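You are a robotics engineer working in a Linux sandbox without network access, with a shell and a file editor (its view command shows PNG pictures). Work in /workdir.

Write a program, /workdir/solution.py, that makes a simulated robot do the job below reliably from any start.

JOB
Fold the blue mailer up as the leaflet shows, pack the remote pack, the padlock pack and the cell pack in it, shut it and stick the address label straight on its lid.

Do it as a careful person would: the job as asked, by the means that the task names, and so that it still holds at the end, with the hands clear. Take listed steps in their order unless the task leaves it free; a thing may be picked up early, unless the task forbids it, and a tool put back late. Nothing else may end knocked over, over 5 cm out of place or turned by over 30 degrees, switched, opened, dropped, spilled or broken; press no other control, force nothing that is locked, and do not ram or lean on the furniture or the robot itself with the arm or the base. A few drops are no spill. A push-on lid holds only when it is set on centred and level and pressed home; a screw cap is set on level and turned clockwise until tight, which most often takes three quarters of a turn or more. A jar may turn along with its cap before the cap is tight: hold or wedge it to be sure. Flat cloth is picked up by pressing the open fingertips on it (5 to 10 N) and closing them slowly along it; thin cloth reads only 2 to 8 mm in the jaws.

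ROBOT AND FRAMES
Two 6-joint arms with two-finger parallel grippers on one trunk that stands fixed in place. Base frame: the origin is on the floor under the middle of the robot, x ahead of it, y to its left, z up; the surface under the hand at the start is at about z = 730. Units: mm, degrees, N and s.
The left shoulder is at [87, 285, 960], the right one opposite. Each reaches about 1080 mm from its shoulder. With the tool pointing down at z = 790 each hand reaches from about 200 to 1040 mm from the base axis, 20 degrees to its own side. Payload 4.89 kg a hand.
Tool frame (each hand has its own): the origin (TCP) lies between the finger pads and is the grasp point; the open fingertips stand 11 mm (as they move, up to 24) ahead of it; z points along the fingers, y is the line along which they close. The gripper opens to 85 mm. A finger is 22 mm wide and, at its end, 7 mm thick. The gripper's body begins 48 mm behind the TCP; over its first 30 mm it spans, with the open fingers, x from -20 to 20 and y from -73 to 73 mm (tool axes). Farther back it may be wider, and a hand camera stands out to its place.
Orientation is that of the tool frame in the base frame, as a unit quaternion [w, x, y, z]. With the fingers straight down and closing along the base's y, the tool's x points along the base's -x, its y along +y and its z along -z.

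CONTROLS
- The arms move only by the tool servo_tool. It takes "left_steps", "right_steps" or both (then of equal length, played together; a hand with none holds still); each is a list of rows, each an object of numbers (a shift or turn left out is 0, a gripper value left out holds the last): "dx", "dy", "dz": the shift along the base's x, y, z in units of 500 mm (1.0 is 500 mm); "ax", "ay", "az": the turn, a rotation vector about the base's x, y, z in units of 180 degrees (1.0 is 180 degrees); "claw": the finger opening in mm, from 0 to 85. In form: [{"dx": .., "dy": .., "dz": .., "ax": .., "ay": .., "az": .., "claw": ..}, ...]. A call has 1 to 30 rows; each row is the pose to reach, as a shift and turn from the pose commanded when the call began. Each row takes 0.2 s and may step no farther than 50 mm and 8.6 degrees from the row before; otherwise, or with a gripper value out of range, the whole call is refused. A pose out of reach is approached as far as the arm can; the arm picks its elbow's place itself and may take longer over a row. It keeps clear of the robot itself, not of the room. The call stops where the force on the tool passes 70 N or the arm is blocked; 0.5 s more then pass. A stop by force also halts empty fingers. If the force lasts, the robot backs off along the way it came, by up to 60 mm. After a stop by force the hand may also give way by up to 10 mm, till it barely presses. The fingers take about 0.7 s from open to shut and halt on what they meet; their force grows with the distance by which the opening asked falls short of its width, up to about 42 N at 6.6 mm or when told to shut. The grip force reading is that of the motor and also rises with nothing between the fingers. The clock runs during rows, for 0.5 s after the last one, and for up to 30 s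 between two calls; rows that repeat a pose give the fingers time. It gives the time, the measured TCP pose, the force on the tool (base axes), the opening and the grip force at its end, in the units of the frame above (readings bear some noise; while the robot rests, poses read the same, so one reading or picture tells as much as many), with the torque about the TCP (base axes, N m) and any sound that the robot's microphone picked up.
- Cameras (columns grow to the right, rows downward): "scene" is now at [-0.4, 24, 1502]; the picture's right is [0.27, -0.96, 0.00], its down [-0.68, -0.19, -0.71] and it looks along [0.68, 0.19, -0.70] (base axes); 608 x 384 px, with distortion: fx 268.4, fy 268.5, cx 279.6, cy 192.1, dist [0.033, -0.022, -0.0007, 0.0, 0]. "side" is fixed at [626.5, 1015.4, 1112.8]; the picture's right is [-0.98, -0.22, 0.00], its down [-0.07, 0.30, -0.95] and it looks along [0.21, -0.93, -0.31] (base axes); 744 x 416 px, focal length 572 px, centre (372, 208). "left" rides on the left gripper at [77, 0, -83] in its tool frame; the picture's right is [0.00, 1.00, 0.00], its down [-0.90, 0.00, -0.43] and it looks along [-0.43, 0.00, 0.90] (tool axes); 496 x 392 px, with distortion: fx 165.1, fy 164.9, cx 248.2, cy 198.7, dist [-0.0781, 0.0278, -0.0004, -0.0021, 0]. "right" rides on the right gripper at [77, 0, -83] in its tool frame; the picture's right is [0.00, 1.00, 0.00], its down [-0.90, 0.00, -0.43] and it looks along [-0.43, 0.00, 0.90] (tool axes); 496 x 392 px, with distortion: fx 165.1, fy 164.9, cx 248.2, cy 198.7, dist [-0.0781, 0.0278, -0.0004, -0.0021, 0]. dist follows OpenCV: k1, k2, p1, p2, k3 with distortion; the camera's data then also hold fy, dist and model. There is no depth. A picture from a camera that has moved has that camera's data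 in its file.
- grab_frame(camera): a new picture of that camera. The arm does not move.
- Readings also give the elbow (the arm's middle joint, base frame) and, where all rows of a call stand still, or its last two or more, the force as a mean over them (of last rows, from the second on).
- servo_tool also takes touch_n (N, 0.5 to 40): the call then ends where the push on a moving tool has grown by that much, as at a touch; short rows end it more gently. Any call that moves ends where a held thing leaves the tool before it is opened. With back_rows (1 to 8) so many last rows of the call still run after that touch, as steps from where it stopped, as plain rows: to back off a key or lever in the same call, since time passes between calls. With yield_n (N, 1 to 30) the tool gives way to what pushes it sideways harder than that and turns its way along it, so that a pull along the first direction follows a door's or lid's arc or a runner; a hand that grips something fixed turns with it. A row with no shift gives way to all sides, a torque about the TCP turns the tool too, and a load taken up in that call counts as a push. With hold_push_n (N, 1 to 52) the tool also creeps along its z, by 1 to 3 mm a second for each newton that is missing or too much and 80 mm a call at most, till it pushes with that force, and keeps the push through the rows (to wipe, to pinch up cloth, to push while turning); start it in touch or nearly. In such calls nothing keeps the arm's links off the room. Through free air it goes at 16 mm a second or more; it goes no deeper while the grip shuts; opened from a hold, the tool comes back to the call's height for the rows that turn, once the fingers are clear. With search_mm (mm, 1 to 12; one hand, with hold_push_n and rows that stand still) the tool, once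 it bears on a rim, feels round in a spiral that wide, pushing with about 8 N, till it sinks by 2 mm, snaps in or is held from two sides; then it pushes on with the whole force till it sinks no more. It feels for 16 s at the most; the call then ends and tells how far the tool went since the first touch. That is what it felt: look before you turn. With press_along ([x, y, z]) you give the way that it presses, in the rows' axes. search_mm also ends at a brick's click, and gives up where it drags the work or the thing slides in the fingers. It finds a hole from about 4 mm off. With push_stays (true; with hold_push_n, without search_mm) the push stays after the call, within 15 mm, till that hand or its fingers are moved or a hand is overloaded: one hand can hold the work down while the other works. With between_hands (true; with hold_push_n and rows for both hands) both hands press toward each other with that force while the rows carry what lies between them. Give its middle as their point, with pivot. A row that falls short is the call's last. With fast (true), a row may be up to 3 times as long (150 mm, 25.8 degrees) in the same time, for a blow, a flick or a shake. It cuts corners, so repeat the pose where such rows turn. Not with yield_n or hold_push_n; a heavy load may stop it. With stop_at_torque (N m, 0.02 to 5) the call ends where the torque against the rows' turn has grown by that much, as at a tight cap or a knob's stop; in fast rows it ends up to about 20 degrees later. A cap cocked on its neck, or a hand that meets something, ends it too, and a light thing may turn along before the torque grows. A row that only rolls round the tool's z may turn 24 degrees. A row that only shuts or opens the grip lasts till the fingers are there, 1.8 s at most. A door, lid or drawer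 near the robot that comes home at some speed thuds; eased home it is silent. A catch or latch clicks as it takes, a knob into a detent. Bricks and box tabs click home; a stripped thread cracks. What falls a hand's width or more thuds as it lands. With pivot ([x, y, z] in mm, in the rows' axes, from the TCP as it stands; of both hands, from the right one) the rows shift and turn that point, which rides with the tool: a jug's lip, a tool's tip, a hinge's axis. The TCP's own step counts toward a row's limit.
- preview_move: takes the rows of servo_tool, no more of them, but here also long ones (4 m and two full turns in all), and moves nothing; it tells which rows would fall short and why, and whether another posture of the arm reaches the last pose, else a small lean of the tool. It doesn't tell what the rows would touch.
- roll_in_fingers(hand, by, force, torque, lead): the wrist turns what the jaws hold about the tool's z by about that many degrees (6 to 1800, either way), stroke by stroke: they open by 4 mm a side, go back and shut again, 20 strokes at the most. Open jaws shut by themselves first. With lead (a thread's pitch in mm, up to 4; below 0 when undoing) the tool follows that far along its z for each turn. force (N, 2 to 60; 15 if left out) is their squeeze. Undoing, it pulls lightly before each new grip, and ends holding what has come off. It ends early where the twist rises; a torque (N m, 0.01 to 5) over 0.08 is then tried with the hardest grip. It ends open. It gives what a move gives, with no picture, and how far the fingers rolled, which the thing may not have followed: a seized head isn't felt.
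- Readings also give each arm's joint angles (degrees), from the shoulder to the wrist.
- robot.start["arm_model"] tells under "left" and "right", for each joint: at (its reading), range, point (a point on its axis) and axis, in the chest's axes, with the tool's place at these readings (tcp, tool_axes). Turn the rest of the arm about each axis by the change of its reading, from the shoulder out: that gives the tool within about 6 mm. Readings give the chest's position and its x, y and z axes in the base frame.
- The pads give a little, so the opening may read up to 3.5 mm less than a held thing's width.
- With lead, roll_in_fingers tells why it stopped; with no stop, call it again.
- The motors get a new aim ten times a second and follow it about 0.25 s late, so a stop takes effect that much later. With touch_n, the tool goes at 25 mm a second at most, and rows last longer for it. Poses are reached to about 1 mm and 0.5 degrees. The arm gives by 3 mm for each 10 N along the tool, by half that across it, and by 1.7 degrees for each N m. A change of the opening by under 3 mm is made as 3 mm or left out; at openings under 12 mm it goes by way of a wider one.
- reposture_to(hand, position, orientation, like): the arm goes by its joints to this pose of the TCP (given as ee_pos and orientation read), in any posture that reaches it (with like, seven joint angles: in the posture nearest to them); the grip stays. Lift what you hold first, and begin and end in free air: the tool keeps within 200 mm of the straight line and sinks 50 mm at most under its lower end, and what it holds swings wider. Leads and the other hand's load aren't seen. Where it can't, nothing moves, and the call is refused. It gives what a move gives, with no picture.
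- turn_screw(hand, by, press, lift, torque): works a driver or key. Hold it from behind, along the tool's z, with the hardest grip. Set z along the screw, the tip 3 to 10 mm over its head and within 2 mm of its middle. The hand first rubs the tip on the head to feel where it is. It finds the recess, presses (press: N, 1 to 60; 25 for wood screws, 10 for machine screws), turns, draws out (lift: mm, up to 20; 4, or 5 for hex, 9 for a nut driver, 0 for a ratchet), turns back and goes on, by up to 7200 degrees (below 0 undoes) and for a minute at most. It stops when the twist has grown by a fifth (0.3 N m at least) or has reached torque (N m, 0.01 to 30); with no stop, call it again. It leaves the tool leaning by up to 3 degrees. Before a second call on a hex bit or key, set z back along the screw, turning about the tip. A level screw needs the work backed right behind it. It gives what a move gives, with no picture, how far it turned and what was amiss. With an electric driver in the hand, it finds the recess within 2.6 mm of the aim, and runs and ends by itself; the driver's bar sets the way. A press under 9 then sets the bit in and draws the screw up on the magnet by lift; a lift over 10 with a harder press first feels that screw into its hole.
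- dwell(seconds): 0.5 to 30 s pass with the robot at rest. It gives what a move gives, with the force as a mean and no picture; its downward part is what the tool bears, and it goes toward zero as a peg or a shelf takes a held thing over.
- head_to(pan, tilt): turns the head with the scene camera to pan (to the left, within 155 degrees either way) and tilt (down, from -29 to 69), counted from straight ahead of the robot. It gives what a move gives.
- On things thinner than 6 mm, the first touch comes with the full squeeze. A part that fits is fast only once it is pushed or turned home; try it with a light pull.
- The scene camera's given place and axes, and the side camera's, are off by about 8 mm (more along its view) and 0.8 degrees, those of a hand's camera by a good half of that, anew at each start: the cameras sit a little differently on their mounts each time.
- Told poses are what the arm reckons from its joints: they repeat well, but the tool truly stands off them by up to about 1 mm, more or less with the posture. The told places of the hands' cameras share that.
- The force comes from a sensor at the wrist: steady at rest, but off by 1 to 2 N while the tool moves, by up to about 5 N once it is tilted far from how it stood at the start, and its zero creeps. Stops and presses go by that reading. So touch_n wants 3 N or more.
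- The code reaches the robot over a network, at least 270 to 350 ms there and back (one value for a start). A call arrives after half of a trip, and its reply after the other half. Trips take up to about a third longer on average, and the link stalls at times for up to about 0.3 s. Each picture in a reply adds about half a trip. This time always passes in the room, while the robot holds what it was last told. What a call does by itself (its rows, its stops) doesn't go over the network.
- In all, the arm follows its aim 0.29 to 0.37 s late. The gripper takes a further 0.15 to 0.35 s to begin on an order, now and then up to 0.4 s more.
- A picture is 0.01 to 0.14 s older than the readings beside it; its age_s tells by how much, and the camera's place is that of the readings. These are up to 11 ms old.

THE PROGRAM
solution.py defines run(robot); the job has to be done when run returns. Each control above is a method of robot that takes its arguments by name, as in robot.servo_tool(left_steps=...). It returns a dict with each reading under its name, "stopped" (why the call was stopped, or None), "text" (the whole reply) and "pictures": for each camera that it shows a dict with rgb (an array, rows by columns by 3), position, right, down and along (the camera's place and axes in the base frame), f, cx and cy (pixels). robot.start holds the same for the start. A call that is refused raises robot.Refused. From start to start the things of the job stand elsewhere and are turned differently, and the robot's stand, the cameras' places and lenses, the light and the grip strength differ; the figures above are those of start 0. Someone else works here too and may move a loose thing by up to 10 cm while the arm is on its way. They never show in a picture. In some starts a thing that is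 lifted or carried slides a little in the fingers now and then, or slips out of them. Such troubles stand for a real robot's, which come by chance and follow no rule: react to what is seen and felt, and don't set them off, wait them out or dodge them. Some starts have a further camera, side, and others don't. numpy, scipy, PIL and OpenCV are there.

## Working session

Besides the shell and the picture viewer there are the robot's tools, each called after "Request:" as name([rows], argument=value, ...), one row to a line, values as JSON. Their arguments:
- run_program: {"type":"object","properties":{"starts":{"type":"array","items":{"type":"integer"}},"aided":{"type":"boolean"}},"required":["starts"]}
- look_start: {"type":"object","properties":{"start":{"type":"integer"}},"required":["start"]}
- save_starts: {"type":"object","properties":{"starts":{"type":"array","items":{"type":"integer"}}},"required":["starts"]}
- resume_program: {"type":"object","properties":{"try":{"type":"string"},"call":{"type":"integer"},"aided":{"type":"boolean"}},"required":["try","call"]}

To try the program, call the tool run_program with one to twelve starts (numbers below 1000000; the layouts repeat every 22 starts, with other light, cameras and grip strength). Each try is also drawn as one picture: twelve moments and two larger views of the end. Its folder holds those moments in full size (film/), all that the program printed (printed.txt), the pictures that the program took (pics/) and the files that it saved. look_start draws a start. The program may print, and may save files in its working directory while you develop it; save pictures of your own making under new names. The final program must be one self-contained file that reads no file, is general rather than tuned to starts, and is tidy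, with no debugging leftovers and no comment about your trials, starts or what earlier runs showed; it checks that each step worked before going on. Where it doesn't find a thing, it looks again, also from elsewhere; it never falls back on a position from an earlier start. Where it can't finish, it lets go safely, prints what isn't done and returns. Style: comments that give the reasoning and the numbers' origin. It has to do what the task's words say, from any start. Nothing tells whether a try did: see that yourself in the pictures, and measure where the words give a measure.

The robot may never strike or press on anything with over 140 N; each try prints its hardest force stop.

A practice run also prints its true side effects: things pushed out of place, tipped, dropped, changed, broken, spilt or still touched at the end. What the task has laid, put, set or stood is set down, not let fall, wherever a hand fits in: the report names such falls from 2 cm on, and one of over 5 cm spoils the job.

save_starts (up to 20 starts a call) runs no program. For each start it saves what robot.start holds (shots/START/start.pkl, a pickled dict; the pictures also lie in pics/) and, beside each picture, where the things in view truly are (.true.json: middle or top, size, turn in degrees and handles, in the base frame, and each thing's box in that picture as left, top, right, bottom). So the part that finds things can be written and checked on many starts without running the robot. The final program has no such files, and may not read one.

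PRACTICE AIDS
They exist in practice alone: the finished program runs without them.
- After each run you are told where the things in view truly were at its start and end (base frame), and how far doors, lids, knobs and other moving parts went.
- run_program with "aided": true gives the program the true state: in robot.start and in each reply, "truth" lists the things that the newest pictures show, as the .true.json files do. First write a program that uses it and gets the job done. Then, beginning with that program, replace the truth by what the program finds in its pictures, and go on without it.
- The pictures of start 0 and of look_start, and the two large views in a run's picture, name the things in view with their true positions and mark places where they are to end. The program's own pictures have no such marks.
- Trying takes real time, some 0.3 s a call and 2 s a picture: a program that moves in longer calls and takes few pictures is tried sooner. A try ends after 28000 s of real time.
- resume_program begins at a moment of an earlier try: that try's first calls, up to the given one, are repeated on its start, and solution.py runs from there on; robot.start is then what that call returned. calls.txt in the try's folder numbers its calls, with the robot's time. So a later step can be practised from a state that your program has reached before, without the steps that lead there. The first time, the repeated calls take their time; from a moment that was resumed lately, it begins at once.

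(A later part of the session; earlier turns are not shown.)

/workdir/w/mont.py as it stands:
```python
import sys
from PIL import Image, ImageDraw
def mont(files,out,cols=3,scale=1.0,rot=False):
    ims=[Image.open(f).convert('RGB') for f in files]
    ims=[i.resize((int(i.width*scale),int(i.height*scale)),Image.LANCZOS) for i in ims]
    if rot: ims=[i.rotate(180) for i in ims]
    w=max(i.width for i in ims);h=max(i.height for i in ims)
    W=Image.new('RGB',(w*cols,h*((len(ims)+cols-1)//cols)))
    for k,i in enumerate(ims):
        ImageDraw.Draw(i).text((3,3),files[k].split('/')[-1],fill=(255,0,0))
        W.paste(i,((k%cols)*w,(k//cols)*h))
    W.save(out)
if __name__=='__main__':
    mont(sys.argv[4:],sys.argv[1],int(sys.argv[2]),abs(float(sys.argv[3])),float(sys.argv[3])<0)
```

```bash
cd /workdir; cat w/sim.py; nproc; free -g; ls runs
```

```text
"""My own stand-in for planning: mailer + two floating grippers, arms only by IK."""
import mujoco, numpy as np, cv2
from scipy.spatial.transform import Rotation as Rot
A=lambda *x: np.array(x,float)
def ik(h,p,R):
    s=1 if h=='left' else -1; z=R[:,2]; W3=np.array(p)-242*z; c=A(60,420*s,960); d=W3-c; r=np.hypot(*d[:2])
    psi=np.arctan2(d[1],d[0])+s*np.arcsin(134/r); f=A(np.cos(psi),np.sin(psi),0); n=A(-f[1],f[0],0)
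    a6=np.cross(z,n); sn=np.linalg.norm(a6); a6/=sn; W2=W3-100*a6; e=W2-c; x,y=e@f,e[2]; D=np.hypot(x,y)
    slack=817.3-D; D=min(D,817.2); t=np.arctan2(y,x)+np.arccos((425**2+D*D-392.3**2)/(2*425*D))
    E=c+425*(f*np.cos(t)+A(0,0,np.sin(t))); m=-s*n; W1=W2-127*m
    q7=np.degrees(np.arctan2(np.cross(a6,-R[:,0])@z,a6@-R[:,0]))
    q4=180-np.degrees(np.arccos((425**2+392.3**2-D*D)/(2*425*392.3))); q5=90-np.degrees(t)+q4+np.degrees(np.arctan2(a6[2],a6@f))
    caps=dict(upper=(c+138*m,E+138*m,56),elbow=(E-45*m,E+190*m,58),fore=(E+7*m,W1,42),w1=(W1-45*m,W2,41),w2=(W2-50*a6,W3,40),w3=(W3-50*z,W3+100*z,40),grip=(W3+100*z,W3+150*z,40))
    cam=np.array(p)+R@A(80,0,-92); caps['cam']=(cam-R[:,1]*8,cam+R[:,1]*8,24)
    return slack,sn,q7,caps,q5
def segd(a,b,c,d):
    t=np.linspace(0,1,25)[:,None]; P=a+(b-a)*t; e=d-c; k=np.clip((P-c)@e/(e@e),0,1)[:,None]
    return np.linalg.norm(P-c-k*e,axis=1).min()
def armgap(cl,cr):
    return min((segd(a[0],a[1],b[0],b[1])-a[2]-b[2],i,j) for i,a in cl.items() for j,b in cr.items() if i not in('upper','elbow') or j not in('upper','elbow'))
PAN={}
def build(x,y,yaw,edge=610):
    meshes=[]
    def mesh(name,poly,rgb='.25 .42 .65 1',t=1.5):
        v=' '.join(f'{a/1e3} {b/1e3} {z/1e3}' for a,b in poly for z in(-t,t)); meshes.append(f'<mesh name="{name}" vertex="{v}"/>')
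        return f'<geom name="{name}" type="mesh" mesh="{name}" class="card" rgba="{rgb}"/>'
    def body(name,pos,axis,L,poly,kids='',rgb='.25 .42 .65 1'):
        PAN[name]=L
        return f'<body name="{name}" pos="{pos[0]/1e3} {pos[1]/1e3} 0"><joint name="{name}" axis="{axis}" damping="{L*6e-6}" frictionloss="{L*4e-5}" armature="2e-5" stiffness="1" {'range="-100 100" solreflimit=".003 1" solimplimit=".99 .999 .001"' if 'top' in name else ''}/>{mesh(name,poly,rgb)}{kids}</body>'
    rect=lambda a,b,c,d:[(a,c),(b,c),(b,d),(a,d)]
    def sides(f): return ''.join(f(s,'left' if s>0 else 'right') for s in(1,-1))
    ear=lambda k,nm:sides(lambda s,n:body(f'{n} {nm} ear',(0,s*89.8),f'{s} 0 0',57,[(k*a,s*b) for a,b in[(3.6,0),(3.2,42),(5,46),(43,46),(58.2,22),(58.5,0)]],rgb='.2 .6 .6 1'))
    front=body('front wall',(-51.4,0),'0 1 0',180,rect(-62,0,-89.8,89.8),ear(-1,'front'))
    wings=sides(lambda s,n:body(f'{n} lid wing',(0,s*81.8),f'{s} 0 0',93,[(a,s*b) for a,b in[(2,0),(5,14),(14,29),(28,43),(46.5,53.5),(76,53.5),(95,0)]],rgb='.5 .4 .7 1'))
    tuck=body('tuck',(99,0),'0 -1 0',154,[(0,-77),(40,-77),(53,-71),(59,-57),(59,57),(53,71),(40,77),(0,77)],rgb='.5 .4 .7 1')
    back=body('back wall',(51.4,0),'0 -1 0',180,rect(0,62.4,-89.8,89.8),ear(1,'back')+body('lid',(62.4,0),'0 -1 0',164,rect(0,100.5,-81.8,81.8),wings+tuck,'.35 .5 .8 1'))
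    def side(s,n):
        inner=body(f'{n} inner wall',(0,s*6.6),f'{s} 0 0',97,[(-48.7,0),(48.7,0),(45,s*61.2),(-45,s*61.2)],rgb='.4 .6 .85 1')
        top=body(f'{n} wall top',(0,s*63),f'{s} 0 0',97,rect(-48.7,48.7,0,s*6.6),inner)
        return body(f'{n} outer wall',(0,s*93.4),f'{s} 0 0',105,rect(-52.5,52.5,0,s*63),top)
    mail=f'<body name="base" pos="{x/1e3} {y/1e3} .7315" euler="0 0 {yaw}"><freejoint/>{mesh("base",rect(-51.4,51.4,-93.4,93.4))}{front}{back}{sides(side)}</body>'
    def grip(h):
        def fing(s):
            e=f'euler="0 0 {0 if s>0 else 180}"'; n=f'{h}{s}'
            return f'''<body {e} gravcomp="1"><body pos="0 .0132 -.0775" gravcomp="1"><joint name="{n}a" class="f"/><geom class="g" name="{n}link" type="box" size=".0195 .005 .030" pos="0 .0185 .022" euler="-40 0 0"/>
            <body pos="0 .037 .044" gravcomp="1"><joint name="{n}b" class="f"/><geom class="g" name="{n}fol" type="box" size=".0135 .013 .006" pos="0 .009 -.003" euler="-20 0 0"/>
            <geom class="g" name="{n}pad" type="box" size=".011 .0035 .01875" pos="0 -.0042 .02575" rgba=".6 .6 .6 1"/></body></body>
            <body pos="0 .0306 -.0835" gravcomp="1"><joint name="{n}c" class="f"/><geom class="g" name="{n}drv" type="box" size=".009 .02 .006" pos="0 .016 -.002"/><geom class="g" name="{n}cpl" type="box" size=".0135 .006 .027" pos="0 .0346 .0197" euler="-7 0 0"/></body></body>'''
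        return f'''<body name="m{h}" mocap="true"/><body name="{h}" gravcomp="1"><freejoint name="{h}"/><inertial pos="0 0 0" mass="1" diaginertia=".006 .006 .006"/>
        <body gravcomp="1"><geom class="g" name="{h}palm" type="box" size=".02 .04 .014" pos="0 0 -.076"/></body><body gravcomp="1"><geom class="g" name="{h}body" type="cylinder" size=".039 .045" pos="0 0 -.127"/></body><body gravcomp="1"><geom class="g" name="{h}w3" type="cylinder" size=".04 .06" pos="0 0 -.232" rgba=".6 .8 .9 1"/></body>
        <body gravcomp="1"><geom class="g" name="{h}cam" type="box" size=".021 .021 .012" pos=".082 0 -.094" euler="0 -25.5 0" rgba=".5 .1 .1 1"/></body><body gravcomp="1"><geom class="g" name="{h}brk" type="capsule" size=".007" fromto=".035 0 -.135 .08 0 -.105"/></body>{fing(1)}{fing(-1)}</body>'''
    act=''.join(f'<position joint="{h}{s}{j}" kp="{60 if j=="b" else 25}" kv=".2" forcerange="{"-9 9" if j=="b" else "-2.3 2.3"}"/>' for h in('left','right') for s in(1,-1) for j in 'ac')
    eq=''.join(f'<joint joint1="{h}{s}b" joint2="{h}{s}a" polycoef="0 -1 0 0 0" solref=".003 1" solimp=".99 .999 .001"/>' for h in('left','right') for s in(1,-1))
    return f'''<mujoco><option timestep=".001" integrator="implicitfast" cone="elliptic" impratio="10"/>
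    <default><geom solref=".003 1" solimp=".97 .995 .001"/><default class="card"><geom density="160" friction=".37" contype="1" conaffinity="7"/></default>
    <default class="g"><geom rgba=".25 .25 .25 1" friction=".55" contype="2" conaffinity="4" mass=".02"/></default><default class="f"><joint axis="1 0 0" armature=".003" damping=".05"/></default></default>
    <asset>{"".join(meshes)}</asset><worldbody><geom name="table" type="box" size=".3 .7 .015" pos="{edge/1e3+.3} -.1 .715" rgba=".8 .68 .5 1" friction=".37" contype="4" conaffinity="0"/>{mail}{grip("left")}{grip("right")}</worldbody>
    <contact>{"".join(f'<exclude body1="{n} outer wall" body2="{n} inner wall"/>' for n in("left","right"))}</contact><equality>{eq}</equality><actuator>{act}</actuator></mujoco>'''
def wang(w): return np.arctan2(37,44)-np.arcsin((37-(85-w)/2)/57.5)
class Fake:
    class Refused(Exception): pass
    def __init__(s,x=690,y=200,yaw=0,edge=610,angles={},quiet=False):
        s.m=m=mujoco.MjModel.from_xml_string(build(x,y,yaw,edge)); s.d=d=mujoco.MjData(m); s.t=0; s.shots=[]; s.notes=[]
        s.names=list(PAN); s.qa=np.array([m.joint(n).qposadr[0] for n in s.names]); s.ji=np.array([m.joint(n).id for n in s.names]); s.L=np.array([PAN[n] for n in s.names])
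        s.mx=np.zeros(len(s.qa)); s.mn=s.mx.copy(); s.latch={}; s.free=0
        for n,(a,mx) in angles.items(): i=s.names.index(n); d.qpos[s.qa[i]]=np.radians(a); s.mx[i]=mx
        s.cmd={'left':[A(540,400,1000),np.diag([-1.,1,-1]),85.],'right':[A(560,-100,1000),np.diag([-1.,1,-1]),85.]}
        s.aim={h:[v[0].copy(),v[1].copy(),v[2]] for h,v in s.cmd.items()}
        for h,v in s.cmd.items(): d.joint(h).qpos[:]=[*v[0]/1e3,0,0,1,0]
        s.F={h:np.zeros(3) for h in s.cmd}; mujoco.mj_forward(m,d); s.reset(); s.run(0.3); s.start=s.read()
    def reset(s): s.worst={'gap':(999,),'slack':(999,),'sing':(9,),'q7':0,'q5':0}; s.touch={}
    def crease(s):
        q=np.degrees(s.d.qpos[s.qa]); s.mx=np.maximum(s.mx,q); s.mn=np.minimum(s.mn,q)
        rest=lambda a:np.interp(a,[0,8,22,55,87,136,180],[0,0,7,25,43,75,102])
        s.cr=getattr(s,'cr',0*q)+(q>s.mx-3)*(.055*s.mx-getattr(s,'cr',0*q))*.004/8; r=rest(s.mx)-rest(-s.mn)+s.cr; big=np.maximum(s.mx,-s.mn); M=np.interp(big,[0,8,14,40,180],[0,.13,.18,.16,.17])*s.L/180
        k=np.where(big<8,.13/8*s.L/180,M/np.maximum(big-rest(big),1))
        for n,v in s.latch.items(): i=s.names.index(n); r[i]=v; k[i]=.1
        s.m.qpos_spring[s.qa]=np.radians(r); s.m.jnt_stiffness[s.ji]=np.degrees(k)
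        for n in('left','right'):
            a=[q[s.names.index(f'{n} {x}')] for x in('outer wall','wall top','inner wall')]
            if abs(a[0]-90)<5 and abs(sum(a)-270)<4 and f'{n} outer wall' not in s.latch:
                s.notes.append('click'); s.latch.update({f'{n} {x}':90 for x in('outer wall','wall top','inner wall')})
        for n in('front wall','back wall'):
            if n not in s.latch and 'right outer wall' in s.latch and q[s.names.index(n)]>88.5 and (n!='front wall' or s.free): s.notes.append('click'); s.latch[n]=89
        s.free=getattr(s,'free',0) or ('right outer wall' in s.latch and q[s.names.index('front wall')]<86)
    def pose(s,h): b=s.d.body(h); return b.xpos*1e3,b.xmat.reshape(3,3).copy()
    def run(s,T,frm=None):
        m,d=s.m,s.d; n=int(round(T/.004)); rv={h:Rot.from_matrix(s.cmd[h][1]@frm[h][1].T).as_rotvec() for h in frm or{}}
        Q=np.zeros(4);q0=np.zeros(4);dq=np.zeros(4);e=np.zeros(3);Qs={}
        for h in s.cmd:
            R=Rot.from_rotvec(np.outer(np.arange(1,n+1)/n,rv[h]))*Rot.from_matrix(frm[h][1]) if h in rv else Rot.from_matrix(np.tile(s.cmd[h][1],(n,1,1)))
            Qs[h]=R.as_quat()[:,[3,0,1,2]]
        for i in range(n):
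            for k,(h,(p,R,w)) in enumerate(s.cmd.items()):
                if h in rv: p=frm[h][0]+(p-frm[h][0])*(i+1)/n
                b=d.body(h); j=d.joint(h); Rb=b.xmat.reshape(3,3); err=p/1e3-b.xpos; z=Rb[:,2]
                F=6700*err-3400*z*(z@err)-130*j.qvel[:3]; mujoco.mju_subQuat(e,Qs[h][i],b.xquat)
                d.xfrc_applied[b.id]=np.r_[F,Rb@(34*e-.8*j.qvel[3:])]; s.F[h]=-F
                s.aim[h][2]+=np.clip(w-s.aim[h][2],-.5,.5); d.ctrl[4*k:4*k+4]=wang(s.aim[h][2])
            s.crease(); mujoco.mj_step(m,d,4)
        s.t+=T; f=np.zeros(6)
        for i,c in enumerate(d.contact):
            a,b=m.geom(c.geom1).name,m.geom(c.geom2).name
            if (a[-3:] in('pad','fol','ink','cpl','drv','alm','ody','cam','brk','tw3'))!=(b[-3:] in('pad','fol','ink','cpl','drv','alm','ody','cam','brk','tw3')):
                mujoco.mj_contactForce(m,d,i,f); key='~'.join(sorted((a,b))).replace('left','L').replace('right','R').replace('-1','').replace('1','').replace(' ',''); s.touch[key]=max(s.touch.get(key,0),f[0])
        K={h:ik(h,*s.cmd[h][:2]) for h in s.cmd}
        s.worst['gap']=min(s.worst['gap'],armgap(K['left'][3],K['right'][3]))
        if np.linalg.norm(s.cmd['left'][0]-s.cmd['right'][0])<300:
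            if not hasattr(s,'G'):
                s.G=[[g for g in range(m.ngeom) if m.geom(g).name.startswith(h) and ' ' not in m.geom(g).name] for h in s.cmd]; s.GP={}
                for g in s.G[0]+s.G[1]:
                    z=m.geom_size[g]; t=m.geom_type[g]
                    if t==6: P=np.array(np.meshgrid(*[np.linspace(-x,x,max(2,int(x/.008)+1)) for x in z])).reshape(3,-1).T
                    else: P=np.array([(z[0]*np.cos(a),z[0]*np.sin(a),h) for a in np.arange(16)*np.pi/8 for h in np.linspace(-z[1],z[1],6)])
                    s.GP[g]=P
            from scipy.spatial import cKDTree
            W=[[(s.GP[g]@d.geom_xmat[g].reshape(3,3).T+d.geom_xpos[g],g) for g in G] for G in s.G]
            P=[np.vstack([w[0] for w in x]) for x in W]; I=[np.concatenate([[w[1]]*len(w[0]) for w in x]) for x in W]
            D,j=cKDTree(P[1]).query(P[0]); i=D.argmin()
            s.worst['gap']=min(s.worst['gap'],(1e3*D[i]-4,m.geom(I[0][i]).name,m.geom(I[1][j[i]]).name))
        for h in K: s.worst['q5']=max(s.worst['q5'],K[h][4]); s.worst['q7']=max(s.worst['q7'],abs(K[h][2])); s.worst['slack']=min(s.worst['slack'],(K[h][0],h)); s.worst['sing']=min(s.worst['sing'],(K[h][1],h))
    def read(s,stopped=None):
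        r=dict(stopped=stopped,time_s=s.t,text='\n'.join('sound '+n for n in s.notes),pictures={}); s.notes=[]
        for h in s.cmd:
            p,R=s.pose(h); r[h+'_ee_pos']=list(p); r[h+'_orientation']=list(s.d.body(h).xquat); r[h+'_contact_force']=list(s.F[h])
            r[h+'_grip_width']=sum(42.5-37+57.5*np.sin(np.arctan2(37,44)-s.d.joint(f'{h}{k}a').qpos[0]) for k in(1,-1))
        p,R=s.pose('base')
        r['truth']=[dict(name='blue mailer',centre=list(p),yaw=np.degrees(np.arctan2(R[1,0],R[0,0]))-90,tilt=round(np.degrees(np.arccos(min(1,R[2,2])))))]+[dict(name='blue mailer '+n,now=np.degrees(s.d.qpos[a])) for n,a in zip(s.names,s.qa)]
        return r
    def report(s):
        w=s.worst; o=f" gap{w['gap'][0]:.0f}{w['gap'][1:]}"*bool(w['gap'][0]<30)+f" slack{w['slack'][0]:.0f}{w['slack'][1][0] if len(w['slack'])>1 else ''}"*bool(w['slack'][0]<40)+f" sing{w['sing'][0]:.2f}"*bool(w['sing'][0]<.4)
        o+=f" q5={w['q5']:.0f}"*bool(w['q5']>258)+f" q7={w['q7']:.0f}"*bool(w['q7']>150)+' '+' '.join(f'{k}:{v:.0f}' for k,v in s.touch.items() if v>.3); s.reset(); return o
    def servo_tool(s,left_steps=None,right_steps=None,touch_n=None,**kw):
        S={h:v for h,v in(('left',left_steps),('right',right_steps)) if v}; c0={h:list(s.cmd[h]) for h in S}; F0={h:s.F[h].copy() for h in S}
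        for i in range(len(next(iter(S.values())))):
            new={}
            for h,v in S.items():
                r=v[i]; new[h]=[c0[h][0]+500*A(*(r.get(k,0) for k in('dx','dy','dz'))),Rot.from_rotvec(np.pi*A(*(r.get(k,0) for k in('ax','ay','az')))).as_matrix()@c0[h][1],r.get('claw',s.cmd[h][2])]
            n=max(1,int(max(np.linalg.norm(new[h][0]-s.cmd[h][0]) for h in S)/1)) if touch_n else 1; old={h:list(s.cmd[h]) for h in S}
            for j in range(1,n+1):
                frm={h:list(s.cmd[h]) for h in S}
                for h in S: s.cmd[h]=[old[h][0]+(new[h][0]-old[h][0])*j/n,*new[h][1:]]
                s.run(.2 if n==1 else .04,frm)
                if touch_n and any(np.linalg.norm(s.F[h]-F0[h])>touch_n+3.3 for h in S):
                    for h in s.cmd: s.cmd[h][0]=s.pose(h)[0]
                    s.run(.3); return s.read('stopped in touch')
        s.run(.3); return s.read()
    def dwell(s,seconds):
        s.run(min(seconds,.5)); q=np.degrees(s.d.qpos[s.qa]); s.cr+=(q>s.mx-3)*(.055*s.mx-s.cr)*(1-np.exp(-seconds/8)); s.run(.2); return s.read()
    def save(s,b,f):
        import pickle; pickle.dump((s.d.qpos.copy(),s.mx,s.mn,s.latch,s.free,s.cmd,s.aim,s.cr,{k:v for k,v in b.__dict__.items() if k!='r'}),open(f,'wb'))
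    def load(s,b,f):
        import pickle; s.d.qpos[:],s.mx,s.mn,s.latch,s.free,s.cmd,s.aim,s.cr,D=pickle.load(open(f,'rb')); b.__dict__.update(D); mujoco.mj_forward(s.m,s.d); s.run(.2); s.reset()
    def view(s,az,el,ctr=None,W=400,H=330,span=420):
        ctr=s.pose('base')[0]+A(0,0,60) if ctr is None else ctr; a,e=np.radians([az,el]); f=-A(np.cos(a)*np.cos(e),np.sin(a)*np.cos(e),np.sin(e)); r=np.cross(f,[0,0,1]); r/=np.linalg.norm(r); dn=np.cross(f,r)
        X,Y=np.meshgrid((np.arange(W)-W/2)*span/W,(np.arange(H)-H/2)*span/W); V=f*1500+X[...,None]*r+Y[...,None]*dn; V/=np.linalg.norm(V,axis=2,keepdims=True)
        g=np.zeros(W*H,np.int32); D=np.zeros(W*H); N=np.zeros((W*H,3)); o=(ctr-1500*f)/1e3; V=V.reshape(-1,3)
        for i in range(W*H): mujoco.mj_ray(s.m,s.d,o,V[i],None,1,-1,g[i:i+1],N[i])
        sh=.55+.45*np.abs(N.reshape(-1,3)@(A(.3,.5,.8))); im=np.where(g[:,None]<0,1,s.m.geom_rgba[g,:3]*sh[:,None]).reshape(H,W,3); g=g.reshape(H,W)
        im[1:,1:][(g[1:,1:]!=g[:-1,1:])|(g[1:,1:]!=g[1:,:-1])]*=.4
        return (np.clip(im,0,1)[...,::-1]*255).astype(np.uint8)
    def grab_frame(s,camera): return dict(s.read(),pictures={camera:None})
    def snap(s,tag,views=((150,25),)):
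        for v in views:
            im=s.view(*v).copy(); cv2.putText(im,tag,(4,14),0,.5,(0,0,200)); s.shots.append(im)
    def sheet(s,f='/workdir/w/m.jpg',cols=4):
        I=s.shots+[s.shots[0]*0]*(-len(s.shots)%cols); cv2.imwrite(f,np.vstack([np.hstack(I[i:i+cols]) for i in range(0,len(I),cols)]))
2
               total        used        free      shared  buff/cache   available
Mem:               3           0           3           0           0           3
Swap:              0           0           0
003_start2
004_start2
005_start2
006_start2
007_start2
008_start2
009_start2
010_start2
011_start2
012_start2
013_start2
014_start2
015_start2
016_start2
017_start2
018_start2
019_start2
020_start2
021_start2
022_start2
023_start2
024_start2
025_start1
025_start12
025_start18
025_start20
025_start7
026_start2
027_start2
028_start2
029_start13
029_start19
029_start8
029_start9
```

```bash
cd /workdir; for r in 024 026 027 028; do echo "== $r"; cat runs/${r}_start2/solution.py; done; cat runs/025_start1/solution.py
```

```text
== 024
import sys; sys.path.insert(0,'/workdir/w')
from ch2 import *
def run(robot):
    b=D(robot); b.O=A(686,200,730); b.F=rz(-1); b.claw['left']=0; s=-1
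    try:
        b.log('start'); m=b.thing('blue mailer'); b.O[:2]=m['centre'][:2]; b.O-=b.F@A(2,0,0)
        b.over_back(s,top=143,holds=(3,10,30)); b.need('back wall',0,74)
        b.front_up(s)
        b.round(s,'fear',-1,90,30,89.8,34,28,2); b.need('front ear',s,75)
        b.round(s,'bear',1,84,14,89.8,37,30,4); b.need('back ear',s,75)
        b.nudge_back(s); b.under5(s); b.roll3(s); b.need('wall top',s,84); b.nudge_back(s)
        b.mv(1,'f93',b.FW(s,94,42),wait=1); b.mv(1,'',b.FW(s,90,42))
        b.wall_pinch(s); b.front_release(s); s=1
        b.round(s,'bear',1,89,30,89.8,34,28,2)
        b.round(s,'fear',-1,89,30,89.8,34,28,2)
        b.under4(s); b.roll3(s); b.pic('side')
    except Stop: pass
== 026
import sys; sys.path.insert(0,'/workdir/w')
from ch2 import *
def run(robot):
    b=D(robot); b.O=A(686,200,730); b.F=rz(-1); b.claw['left']=0; s=-1
    try:
        m=b.thing('blue mailer'); b.O[:2]=m['centre'][:2]; b.O-=b.F@A(2,1,0); b.log('start')
        b.under5(s); b.side_off(s); b.nudge2(s); b.side_on(s); b.roll3(s); b.nudge2(s); b.need('wall top',s,74)
        b.mv(1,'f93',b.FW(s,94,42),wait=1); b.mv(1,'',b.FW(s,90,42))
        b.wall_pinch(s); b.front_release(s); s=1
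        b.round(s,'bear',1,89,30,89.8,34,28,2)
        b.round(s,'fear',-1,89,30,89.8,34,28,2)
        b.under4(s); b.roll3(s); b.pic('side')
    except Stop: pass
== 027
import sys; sys.path.insert(0,'/workdir/w')
from ch3 import *
def run(robot):
    b=G(robot); b.O=A(686,200,730); b.F=rz(-1); b.claw['left']=0; s=-1
    try:
        m=b.thing('blue mailer'); b.O[:2]=m['centre'][:2]; b.O-=b.F@A(4,1,0); b.log('start')
        if not b.top_press(s):
            b.nudge2(s); b.mv(s,'',b.SP(s,88,100,0,0))
            if not b.top_press(s): raise Stop()
        b.nudge2(s)
        b.mv(1,'f93',b.FW(s,94,42),wait=1); b.mv(1,'',b.FW(s,90,42))
        b.wall_pinch(s); b.front_release(s); s=1
        b.round(s,'bear',1,89,30,89.8,34,28,2)
        b.round(s,'fear',-1,89,30,89.8,34,28,2)
        b.under4(s); b.roll4(s)
        if not b.top_press(s): raise Stop()
        b.pic('side')
        m=b.thing('blue mailer'); b.O[:2]=m['centre'][:2]; b.O-=b.F@A(2,0,0)
        b.tuck(1); b.pic('side'); b.wing(1); b.front_pinch(1); b.wall_release(-1); b.wing(-1); b.front_off(1); b.pic('side')
        b.shut(1)
    except Stop: pass
== 028
import sys; sys.path.insert(0,'/workdir/w')
from ch3 import *
def run(robot):
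    b=G(robot); b.O=A(686,200,730); b.F=rz(-1); b.claw['right']=0; s=-1
    try:
        m=b.thing('blue mailer'); b.O[:2]=m['centre'][:2]; b.O-=b.F@A(2,0,0); b.log('start')
        b.mv(1,'',b.SP(1,110,200,0,0))
        b.tuck(1); b.pic('side'); b.wing(1); b.front_pinch(1); b.wall_release(-1); b.wing(-1); b.front_off(1); b.pic('side')
        b.shut(1)
    except Stop: pass
import sys; sys.path.insert(0,'/workdir/w')
from ch2 import *
def run(robot):
    b=D(robot); b.frame(); T=b.T; s=-1
    g=b.thing('green lead'); edge=(g['centre'][0] if g else 727)-122
    W=lambda x,y,z,R,w=85:(A(x,y,z),R,w)
    c=b.O.copy()
    try:
        b.go(right=W(560,-250,1000,DOWN))
        for yaw,h in((-45,230),(45,230),(0,170)):
            d=rz(yaw)@A(45,0,0); b.go(left=W(c[0]+d[0],c[1]+d[1],730+h,rz(yaw)@DOWN)); b.pic('left')
        b.pic('scene'); b.frame()
        R=rz(90)@DOWN
        b.go(left=[T((20,0,40),R,85),T((20,0,8),R,85)]); b.go('press',left=T((20,0,-.5),R,85),step=3,wait=1)
        O0,a0=b.O.copy(),np.degrees(np.arctan2(b.F[1,0],b.F[0,0])); O1=A(edge+78,c[1]+8,730); way=[]
        for f in np.linspace(0,1,12)[1:]:
            b.O=O0+(O1-O0)*f; b.F=rz(a0*(1-f)); way.append(T((20,0,-.5),R,85))
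        b.go('drag',left=way,step=15,wait=1); b.go('up',left=T((20,0,60),R,85)); b.go(left=T((30,0,170),DOWN,85)); b.pic('left'); b.log('after'); b.frame()
        b.pinch_front(s); b.pic('left'); b.front_up(s); b.pic('left')
        F=lambda a,w=0:b.FW(s,a,42,w)
        b.mv(1,'to',[F(a) for a in list(range(91,141,7))+[141]],wait=1); b.dwell(4,'held')
        b.mv(1,'',[F(a) for a in range(141,100,-7)]); b.mv(1,'',F(100,20),wait=2)
        b.mv(1,'top of band',[F(a,20) for a in range(100,88,-3)]+[F(88,w) for w in(26,32,38,44)],wait=2)
        b.mv(1,'',F(88,44)); b.mv(1,'in',[F(a,44) for a in(80,70,60,50,40)]); b.mv(1,'bottom of band',[F(a,44) for a in(50,60,70,75)],wait=2)
        b.go(left=b.FW(s,90,150,44))
        for yaw in (0,50): b.go(right=W(760,-10,950,rz(yaw)@ry(-10)@DOWN)); b.pic('right')
    except Stop: pass
```

```bash
cd /workdir; cat runs/027_start2/log.txt | w/fl | cut -c1-200 | head -70; echo; cat runs/028_start2/log.txt | w/fl | cut -c1-170 | head -60
```

```text
#0 start L(-49,34,46)F(0,-1,1)w3 R(0,-90,85)F(0,1,0)w30 M(4,1,2)y-1 RI=108 RT=71 b=81 f=89
#2 top60 L(-49,34,46)F(1,0,-1)w3 R(1,-87,67)F(-3,-1,11)w0 M(4,1,2)y-1 RI=103 RT=76 b=82 f=89
#3 top57 L(-49,34,46)F(0,0,-1)w3 R(1,-87,66)F(-2,1,15)w0 M(4,1,2)y-1 RI=100 RT=79 b=82 f=89
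#4 top54 L(-49,34,46)F(1,0,-1)w3 R(1,-87,66)F(-3,0,21)w0 |heard: click M(4,1,2)y-1 RI=97 RT=82 b=82 f=89
#5 off L(-49,35,46)F(0,-1,0)w3 R(0,-88,85)F(0,1,-1)w0 M(3,2,2)y-1 RI=96 RT=84 b=88 f=89
#7 nudge L(-49,35,46)F(-2,0,0)w3 R(53,-104,113)F(1,-1,0)w0 M(2,1,2)y-1 t1 RI=96 RT=84 RlidW=8 lid=5
#8 nudgeoff L(-49,34,46)F(0,-1,0)w3 R(75,-201,111)F(0,1,0)w0 M(3,1,2)y-1 RT=84 f=90
#9 f93 L(-48,35,46)F(-1,-2,7)w4 R(74,-200,111)F(0,1,0)w0 M(3,2,1)y-1 RT=84 f=91
#12 wpinch L(-51,35,46)F(1,-2,7)w3 R(-5,-90,32)F(-1,2,-1)w10 M(2,1,2)y-1 RI=97 RT=83 f=89
#13 frel L(-52,35,43)F(0,-1,0)w36 R(-5,-90,32)F(0,0,-1)w10 M(2,1,2)y-1 RI=97 RT=83 f=89
#16 bear90 L(24,92,32)F(0,-1,0)w0 R(-5,-90,32)F(0,-1,-1)w10 M(1,1,2)y-1 LbE=96 RI=97 RT=83
#17 bear L(38,60,32)F(-2,-2,-1)w0 R(-5,-90,32)F(1,-1,-1)w10 M(3,0,2)y-2 LbE=172 RI=97 RT=83 b=90
#18 bearoff L(16,160,57)F(0,-3,-1)w0 R(-5,-90,32)F(0,0,-1)w10 M(2,1,2)y-1 RI=97 RT=83
#20 fear90 L(-24,92,31)F(0,-1,0)w0 R(-5,-90,32)F(0,-1,0)w10 M(3,0,2)y-2 LfE=97 RI=97 RT=83
#21 fear L(-38,60,31)F(3,-1,0)w0 R(-6,-90,32)F(-3,-2,0)w10 M(-1,1,2)y0 LfE=172 RI=97 RT=83 f=88
#22 fearoff L(-16,160,57)F(1,-2,-1)w0 R(-5,-90,32)F(0,0,-1)w10 M(2,1,2)y-1 LfE=92 RI=97 RT=83 f=88
#23 lifted L(0,249,7)F(0,-3,0)w0 R(-5,-91,67)F(-1,0,-2)w10 M(2,0,36)y-1 RI=97 RT=83 f=88
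#24 under L(0,209,7)F(0,-2,0)w0 R(-5,-91,67)F(0,0,-1)w10 M(2,0,35)y-1 RI=97 RT=83 f=88
#25 lower L(0,208,13)F(0,-2,-1)w0 R(-5,-90,32)F(0,0,0)w10 M(2,1,3)y-1 t1 LI=5 LO=10 LT=5 RI=97 RT=83 f=88
#26 up L(0,100,107)F(0,-1,-1)w0 R(-5,-90,32)F(0,0,0)w10 M(2,1,2)y-1 LI=6 LO=84 LT=6 LfE=92 RI=97 RT=83
#27 open L(0,121,84)F(0,-2,0)w68 R(-5,-90,32)F(0,-1,-1)w10 M(2,1,2)y-1 LI=4 LO=86 LT=5 LfE=92 RI=97 RT=83
#28 x50 L(0,77,73)F(0,0,0)w68 R(-5,-91,32)F(-1,-2,-1)w10 M(2,0,2)y-1 LI=13 LT=35 LfE=92 RI=97 RT=83
#29 two L(0,73,68)F(1,-1,1)w68 R(-5,-90,32)F(0,-1,-1)w10 M(2,1,2)y-1 LI=13 LT=45 LfE=92 RI=97 RT=83
#30 x135 L(0,74,34)F(0,1,2)w42 R(-4,-90,32)F(0,-1,-1)w10 M(3,0,2)y-2 LI=32 LT=99 RI=98 RT=83
#31 down L(0,78,9)F(0,-1,2)w34 R(-5,-90,32)F(0,0,-1)w10 M(3,1,2)y-1 LI=56 LT=99 RI=98 RT=83
#32 w26 L(0,82,9)F(0,0,1)w28 R(-5,-90,32)F(0,0,-1)w10 M(3,0,2)y-1 LI=76 LT=86 RI=98 RT=83
#33 w18 L(0,86,8)F(0,1,1)w18 R(-5,-91,32)F(0,-1,-1)w10 M(3,0,2)y-1 LI=97 LT=74 RI=98 RT=83
#34   (left) L(0,90,9)F(0,0,0)w13 R(-5,-90,32)F(0,0,0)w10 STOP:stopped in row 3 (left hand): the held thing left the tool;  M(3,1,2)y-1 LI=100 LT=79 RI=98 RT=83
#35 w10 L(0,90,9)F(-1,0,0)w10 R(-4,-90,32)F(0,-1,0)w10 M(3,0,2)y-1 LI=100 LT=80 RI=98 RT=83
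#36 w0 L(0,91,9)F(-1,1,1)w9 R(-5,-90,32)F(0,-1,0)w10 |heard: click M(3,0,2)y-1 LI=100 LT=81 RI=98 RT=83
#38 open L(0,90,9)F(0,-1,0)w30 R(-4,-90,32)F(0,1,-1)w10 M(3,1,2)y-1 LI=98 LT=81 RI=98 RT=83
#39 away L(0,90,85)F(0,0,-1)w30 R(-5,-90,32)F(0,0,-1)w10 M(2,1,2)y-1 LI=98 LT=81 RI=98 RT=83
#41 top60 L(1,88,65)F(-3,-1,11)w0 R(-5,-90,32)F(1,0,-1)w10 M(2,1,2)y-1 RI=98 RT=83
#42 top57 L(1,88,65)F(-2,-2,16)w0 R(-5,-90,32)F(1,1,0)w10 M(2,1,2)y-1 LI=84 LT=95 RI=98 RT=83
#43 top54 L(1,88,65)F(-3,-2,21)w0 R(-5,-90,33)F(0,1,-1)w10 M(2,1,2)y-1 LI=84 LT=95 RI=98 RT=83
#44 top51 L(1,88,65)F(-5,-2,28)w0 R(-5,-90,33)F(1,1,0)w10 M(2,1,2)y-1 LI=84 LT=95 RI=98 RT=83
#45 off L(0,88,85)F(-1,0,0)w0 R(-5,-90,32)F(-1,0,-2)w10 M(2,1,2)y-1 LI=84 LT=95 RI=98 RT=82

#0 start L(0,87,85)F(-1,0,0)w0 R(-4,-91,32)F(-1,0,-2)w10 M(2,0,2)y-1 LI=84 LT=95 RI=98 RT=82
#3 tpinch L(51,25,192)F(1,-1,0)w3 R(-5,-91,32)F(-1,0,-1)w10 M(2,0,2)y-1 RI=98 RT=82 f=89
#4 tuck L(95,24,136)F(-2,-4,3)w3 R(-5,-91,32)F(-2,1,-1)w10 STOP:stopped in row 22 (left hand): the arm was blocked; the comm M(2,-1,2)y-1 RI=98 RT=82 b=88 lid=-41 tuckfla
#6 tease L(52,25,172)F(0,-5,5)w3 R(-5,-91,32)F(-2,1,-1)w10 M(2,0,2)y-1 RI=98 RT=82 lid=-16 tuckflap=81
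#7 topen L(52,25,169)F(-2,-4,0)w40 R(-5,-91,32)F(-1,0,-1)w10 M(2,0,2)y-1 RI=98 RT=82 lid=-17 tuckflap=77
#8 toff L(-9,25,198)F(-1,-4,-1)w40 R(-5,-91,32)F(0,0,-1)w10 M(2,0,2)y-1 RI=98 RT=82 lid=-17 tuckflap=77
#12 wing90 L(61,89,115)F(1,-1,0)w60 R(-5,-91,32)F(0,-2,0)w10 M(2,-1,3)y-1 t1 LT=95 LlidW=85 RI=98 RT=82 f=90
#13 wing130 L(69,59,113)F(0,-1,0)w60 R(-5,-91,32)F(0,-1,0)w10 M(3,-1,2)y-2 t1 LT=95 LlidW=132 RI=98 RT=82 lid=-17 tuckflap=77
#14 wing150 L(59,57,115)F(1,-3,0)w17 R(-5,-91,32)F(-1,0,-1)w10 M(2,0,2)y-1 LT=95 LlidW=154 RI=98 RT=82 lid=-15 tuckflap=77
#16 wingoff L(79,177,172)F(0,-3,0)w60 R(-5,-91,32)F(-1,1,-1)w10 M(2,-1,2)y-1 LlidW=88 RI=98 RT=82 lid=-18
#18 fpinch L(-50,40,40)F(0,-1,0)w3 R(-5,-91,32)F(-1,0,-1)w10 M(1,0,2)y-1 LI=84 LT=95 RI=99 RT=82 f=90
#20 wrel L(-51,40,40)F(0,-1,0)w3 R(-5,-90,97)F(0,0,-2)w36 M(1,0,2)y-1 LI=84 LT=95 RI=99 RT=81 f=90
#22 wing90 L(-51,40,40)F(-1,0,0)w3 R(60,-89,115)F(1,-1,-1)w60 M(1,0,2)y-1 LI=84 LT=95 RT=81 RlidW=90 lid=-14
#23 wing130 L(-51,40,40)F(0,0,0)w3 R(68,-59,113)F(-1,-2,0)w60 M(1,1,2)y0 LI=84 LT=95 RT=81 RlidW=132 lid=-17 tuckflap=77
#24 wing150 L(-51,40,40)F(0,0,0)w3 R(58,-57,116)F(-1,-1,0)w21 M(1,0,2)y-1 LI=85 LT=95 RT=81 RlidW=148 lid=-17 tuckflap=76
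#26 wingoff L(-51,40,40)F(-1,-1,0)w3 R(78,-177,173)F(-1,0,-1)w61 M(1,0,2)y-1 LI=85 LT=95 LlidW=87 RlidW=84 lid=-18
#28 foff L(-89,70,149)F(0,-1,0)w24 R(78,-177,173)F(-1,0,-1)w61 M(1,0,2)y-1 LI=85 LT=95 LlidW=87 RT=81 RlidW=84 tuckflap=76
#31 s10 L(67,0,163)F(0,1,2)w55 R(78,-177,173)F(0,0,-1)w61 M(1,1,2)y-1 LT=95 LlidW=87 RI=99 RT=81 RlidW=84 lid=-7 tuckflap=99
#32 s20 L(19,0,144)F(0,0,2)w50 R(78,-177,173)F(0,0,-1)w61 M(1,1,1)y-1 LI=85 LT=95 LlidW=87 RI=99 RT=81 RlidW=84 lid=14 tuckflap=103
#33 s50 L(-14,0,98)F(-1,0,5)w44 R(78,-177,173)F(0,1,-1)w61 M(0,1,1)y-1 LI=85 LT=95 LlidW=88 RI=99 RT=81 RlidW=88 lid=46 tuckflap=116
#34 s64 L(-25,0,83)F(-1,-1,3)w38 R(78,-177,173)F(0,0,-1)w61 M(-2,0,1)y-1 LT=95 LlidW=88 RI=99 RT=81 RlidW=88 lid=62 tuckflap=117
#36 s77 L(-31,0,75)F(-2,0,2)w38 R(78,-177,173)F(-1,0,-1)w61 M(-1,1,1)y-1 LT=95 LlidW=89 RI=99 RT=81 lid=75 tuckflap=102
#38 sopen L(-42,0,72)F(-1,-1,2)w61 R(78,-177,173)F(0,1,-1)w61 M(-3,0,1)y-1 LT=95 LlidW=89 RI=99 RT=81 lid=74 tuckflap=102
#39 s88 L(-47,0,68)F(0,0,3)w61 R(78,-177,173)F(0,0,-1)w61 M(-6,1,1)y-1 LT=95 LlidW=89 RI=99 RT=81 lid=86 tuckflap=93
#40 s92 L(-47,0,63)F(-1,1,4)w61 R(78,-177,173)F(0,0,-1)w61 M(-6,1,1)y-1 LT=95 LlidW=89 RI=99 RT=81 lid=92 tuckflap=88
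#41 soff L(-47,0,114)F(0,0,-1)w61 R(78,-177,173)F(-1,0,-1)w61 M(-6,1,1)y-1 LT=95 LlidW=89 RI=99 RT=81 lid=92 tuckflap=88
```

View /workdir/w/lay.png

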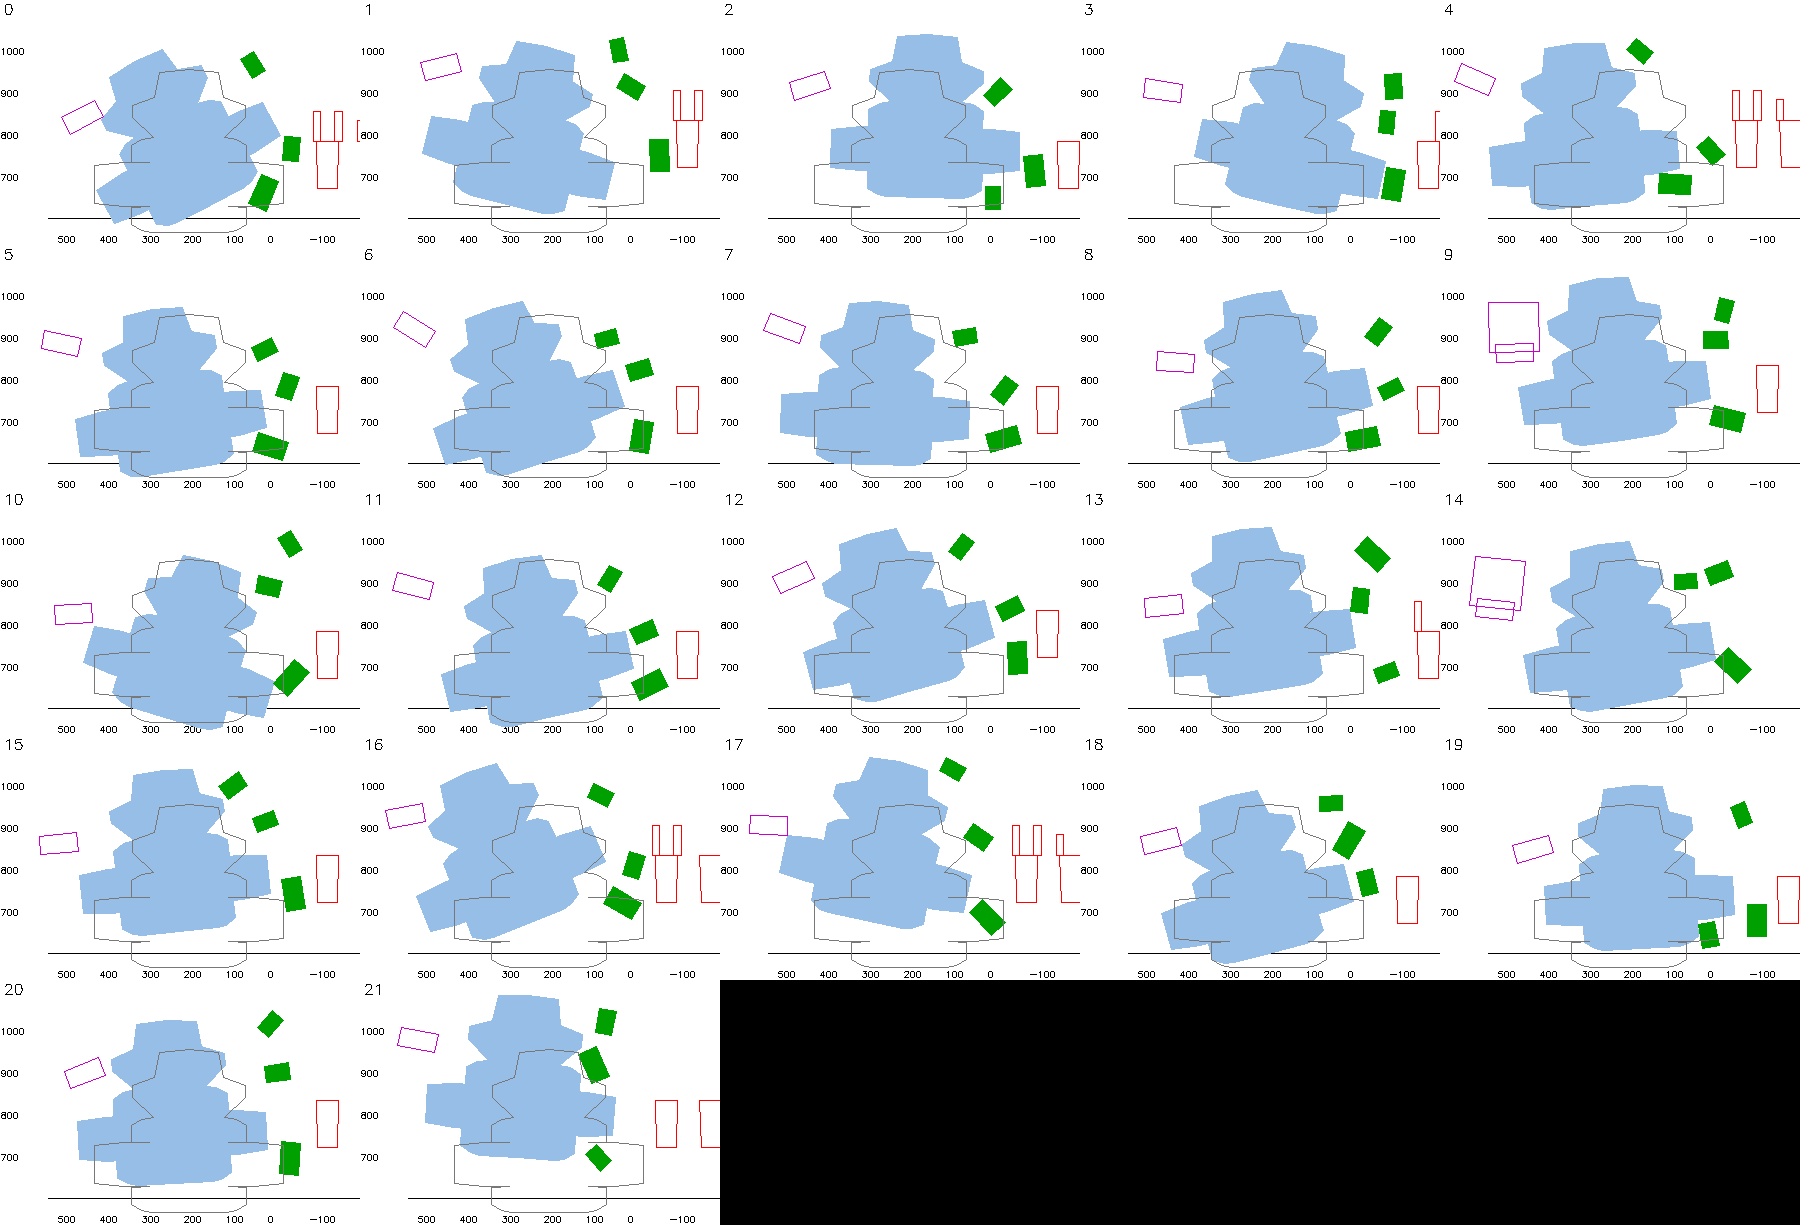

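View /workdir/start0/pics/000_scene.png

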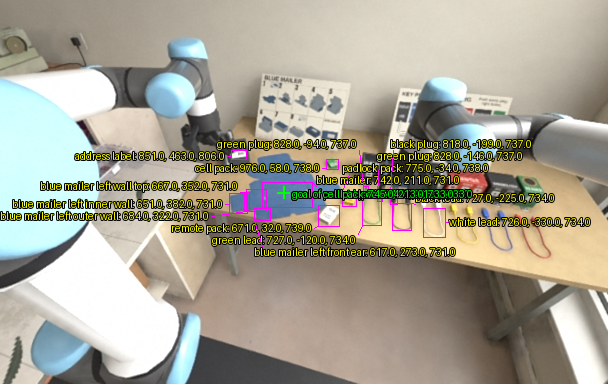

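```bash
cd /workdir; ls runs/025_start1/pics; python w/mont.py w/m.jpg 3 1.2 $(ls runs/025_start1/pics/*.png | grep -v 000_ | head -9); cat runs/025_start1/pics/$(ls runs/025_start1/pics | grep left.json | sed -n 2p)
```

```text
000_left.json
000_left.png
000_right.json
000_right.png
000_scene.json
000_scene.png
000_side.json
000_side.png
003_left.json
003_left.png
006_left.json
006_left.png
009_left.json
009_left.png
010_scene.json
010_scene.png
018_left.json
018_left.png
024_left.json
024_left.png
026_left.json
026_left.png
041_right.json
041_right.png
044_right.json
044_right.png
{"position": [732.3, 305.6, 1045.2], "right": [0.7083, 0.706, 0.0009], "down": [0.6376, -0.6402, 0.4284], "along": [0.303, -0.3028, -0.9036], "f": 165.1, "cx": 248.2, "cy": 198.7, "fy": 164.9, "dist": [-0.0781, 0.0278, -0.0004, -0.0021, 0], "model": "radial", "age_s": 0.031}
```

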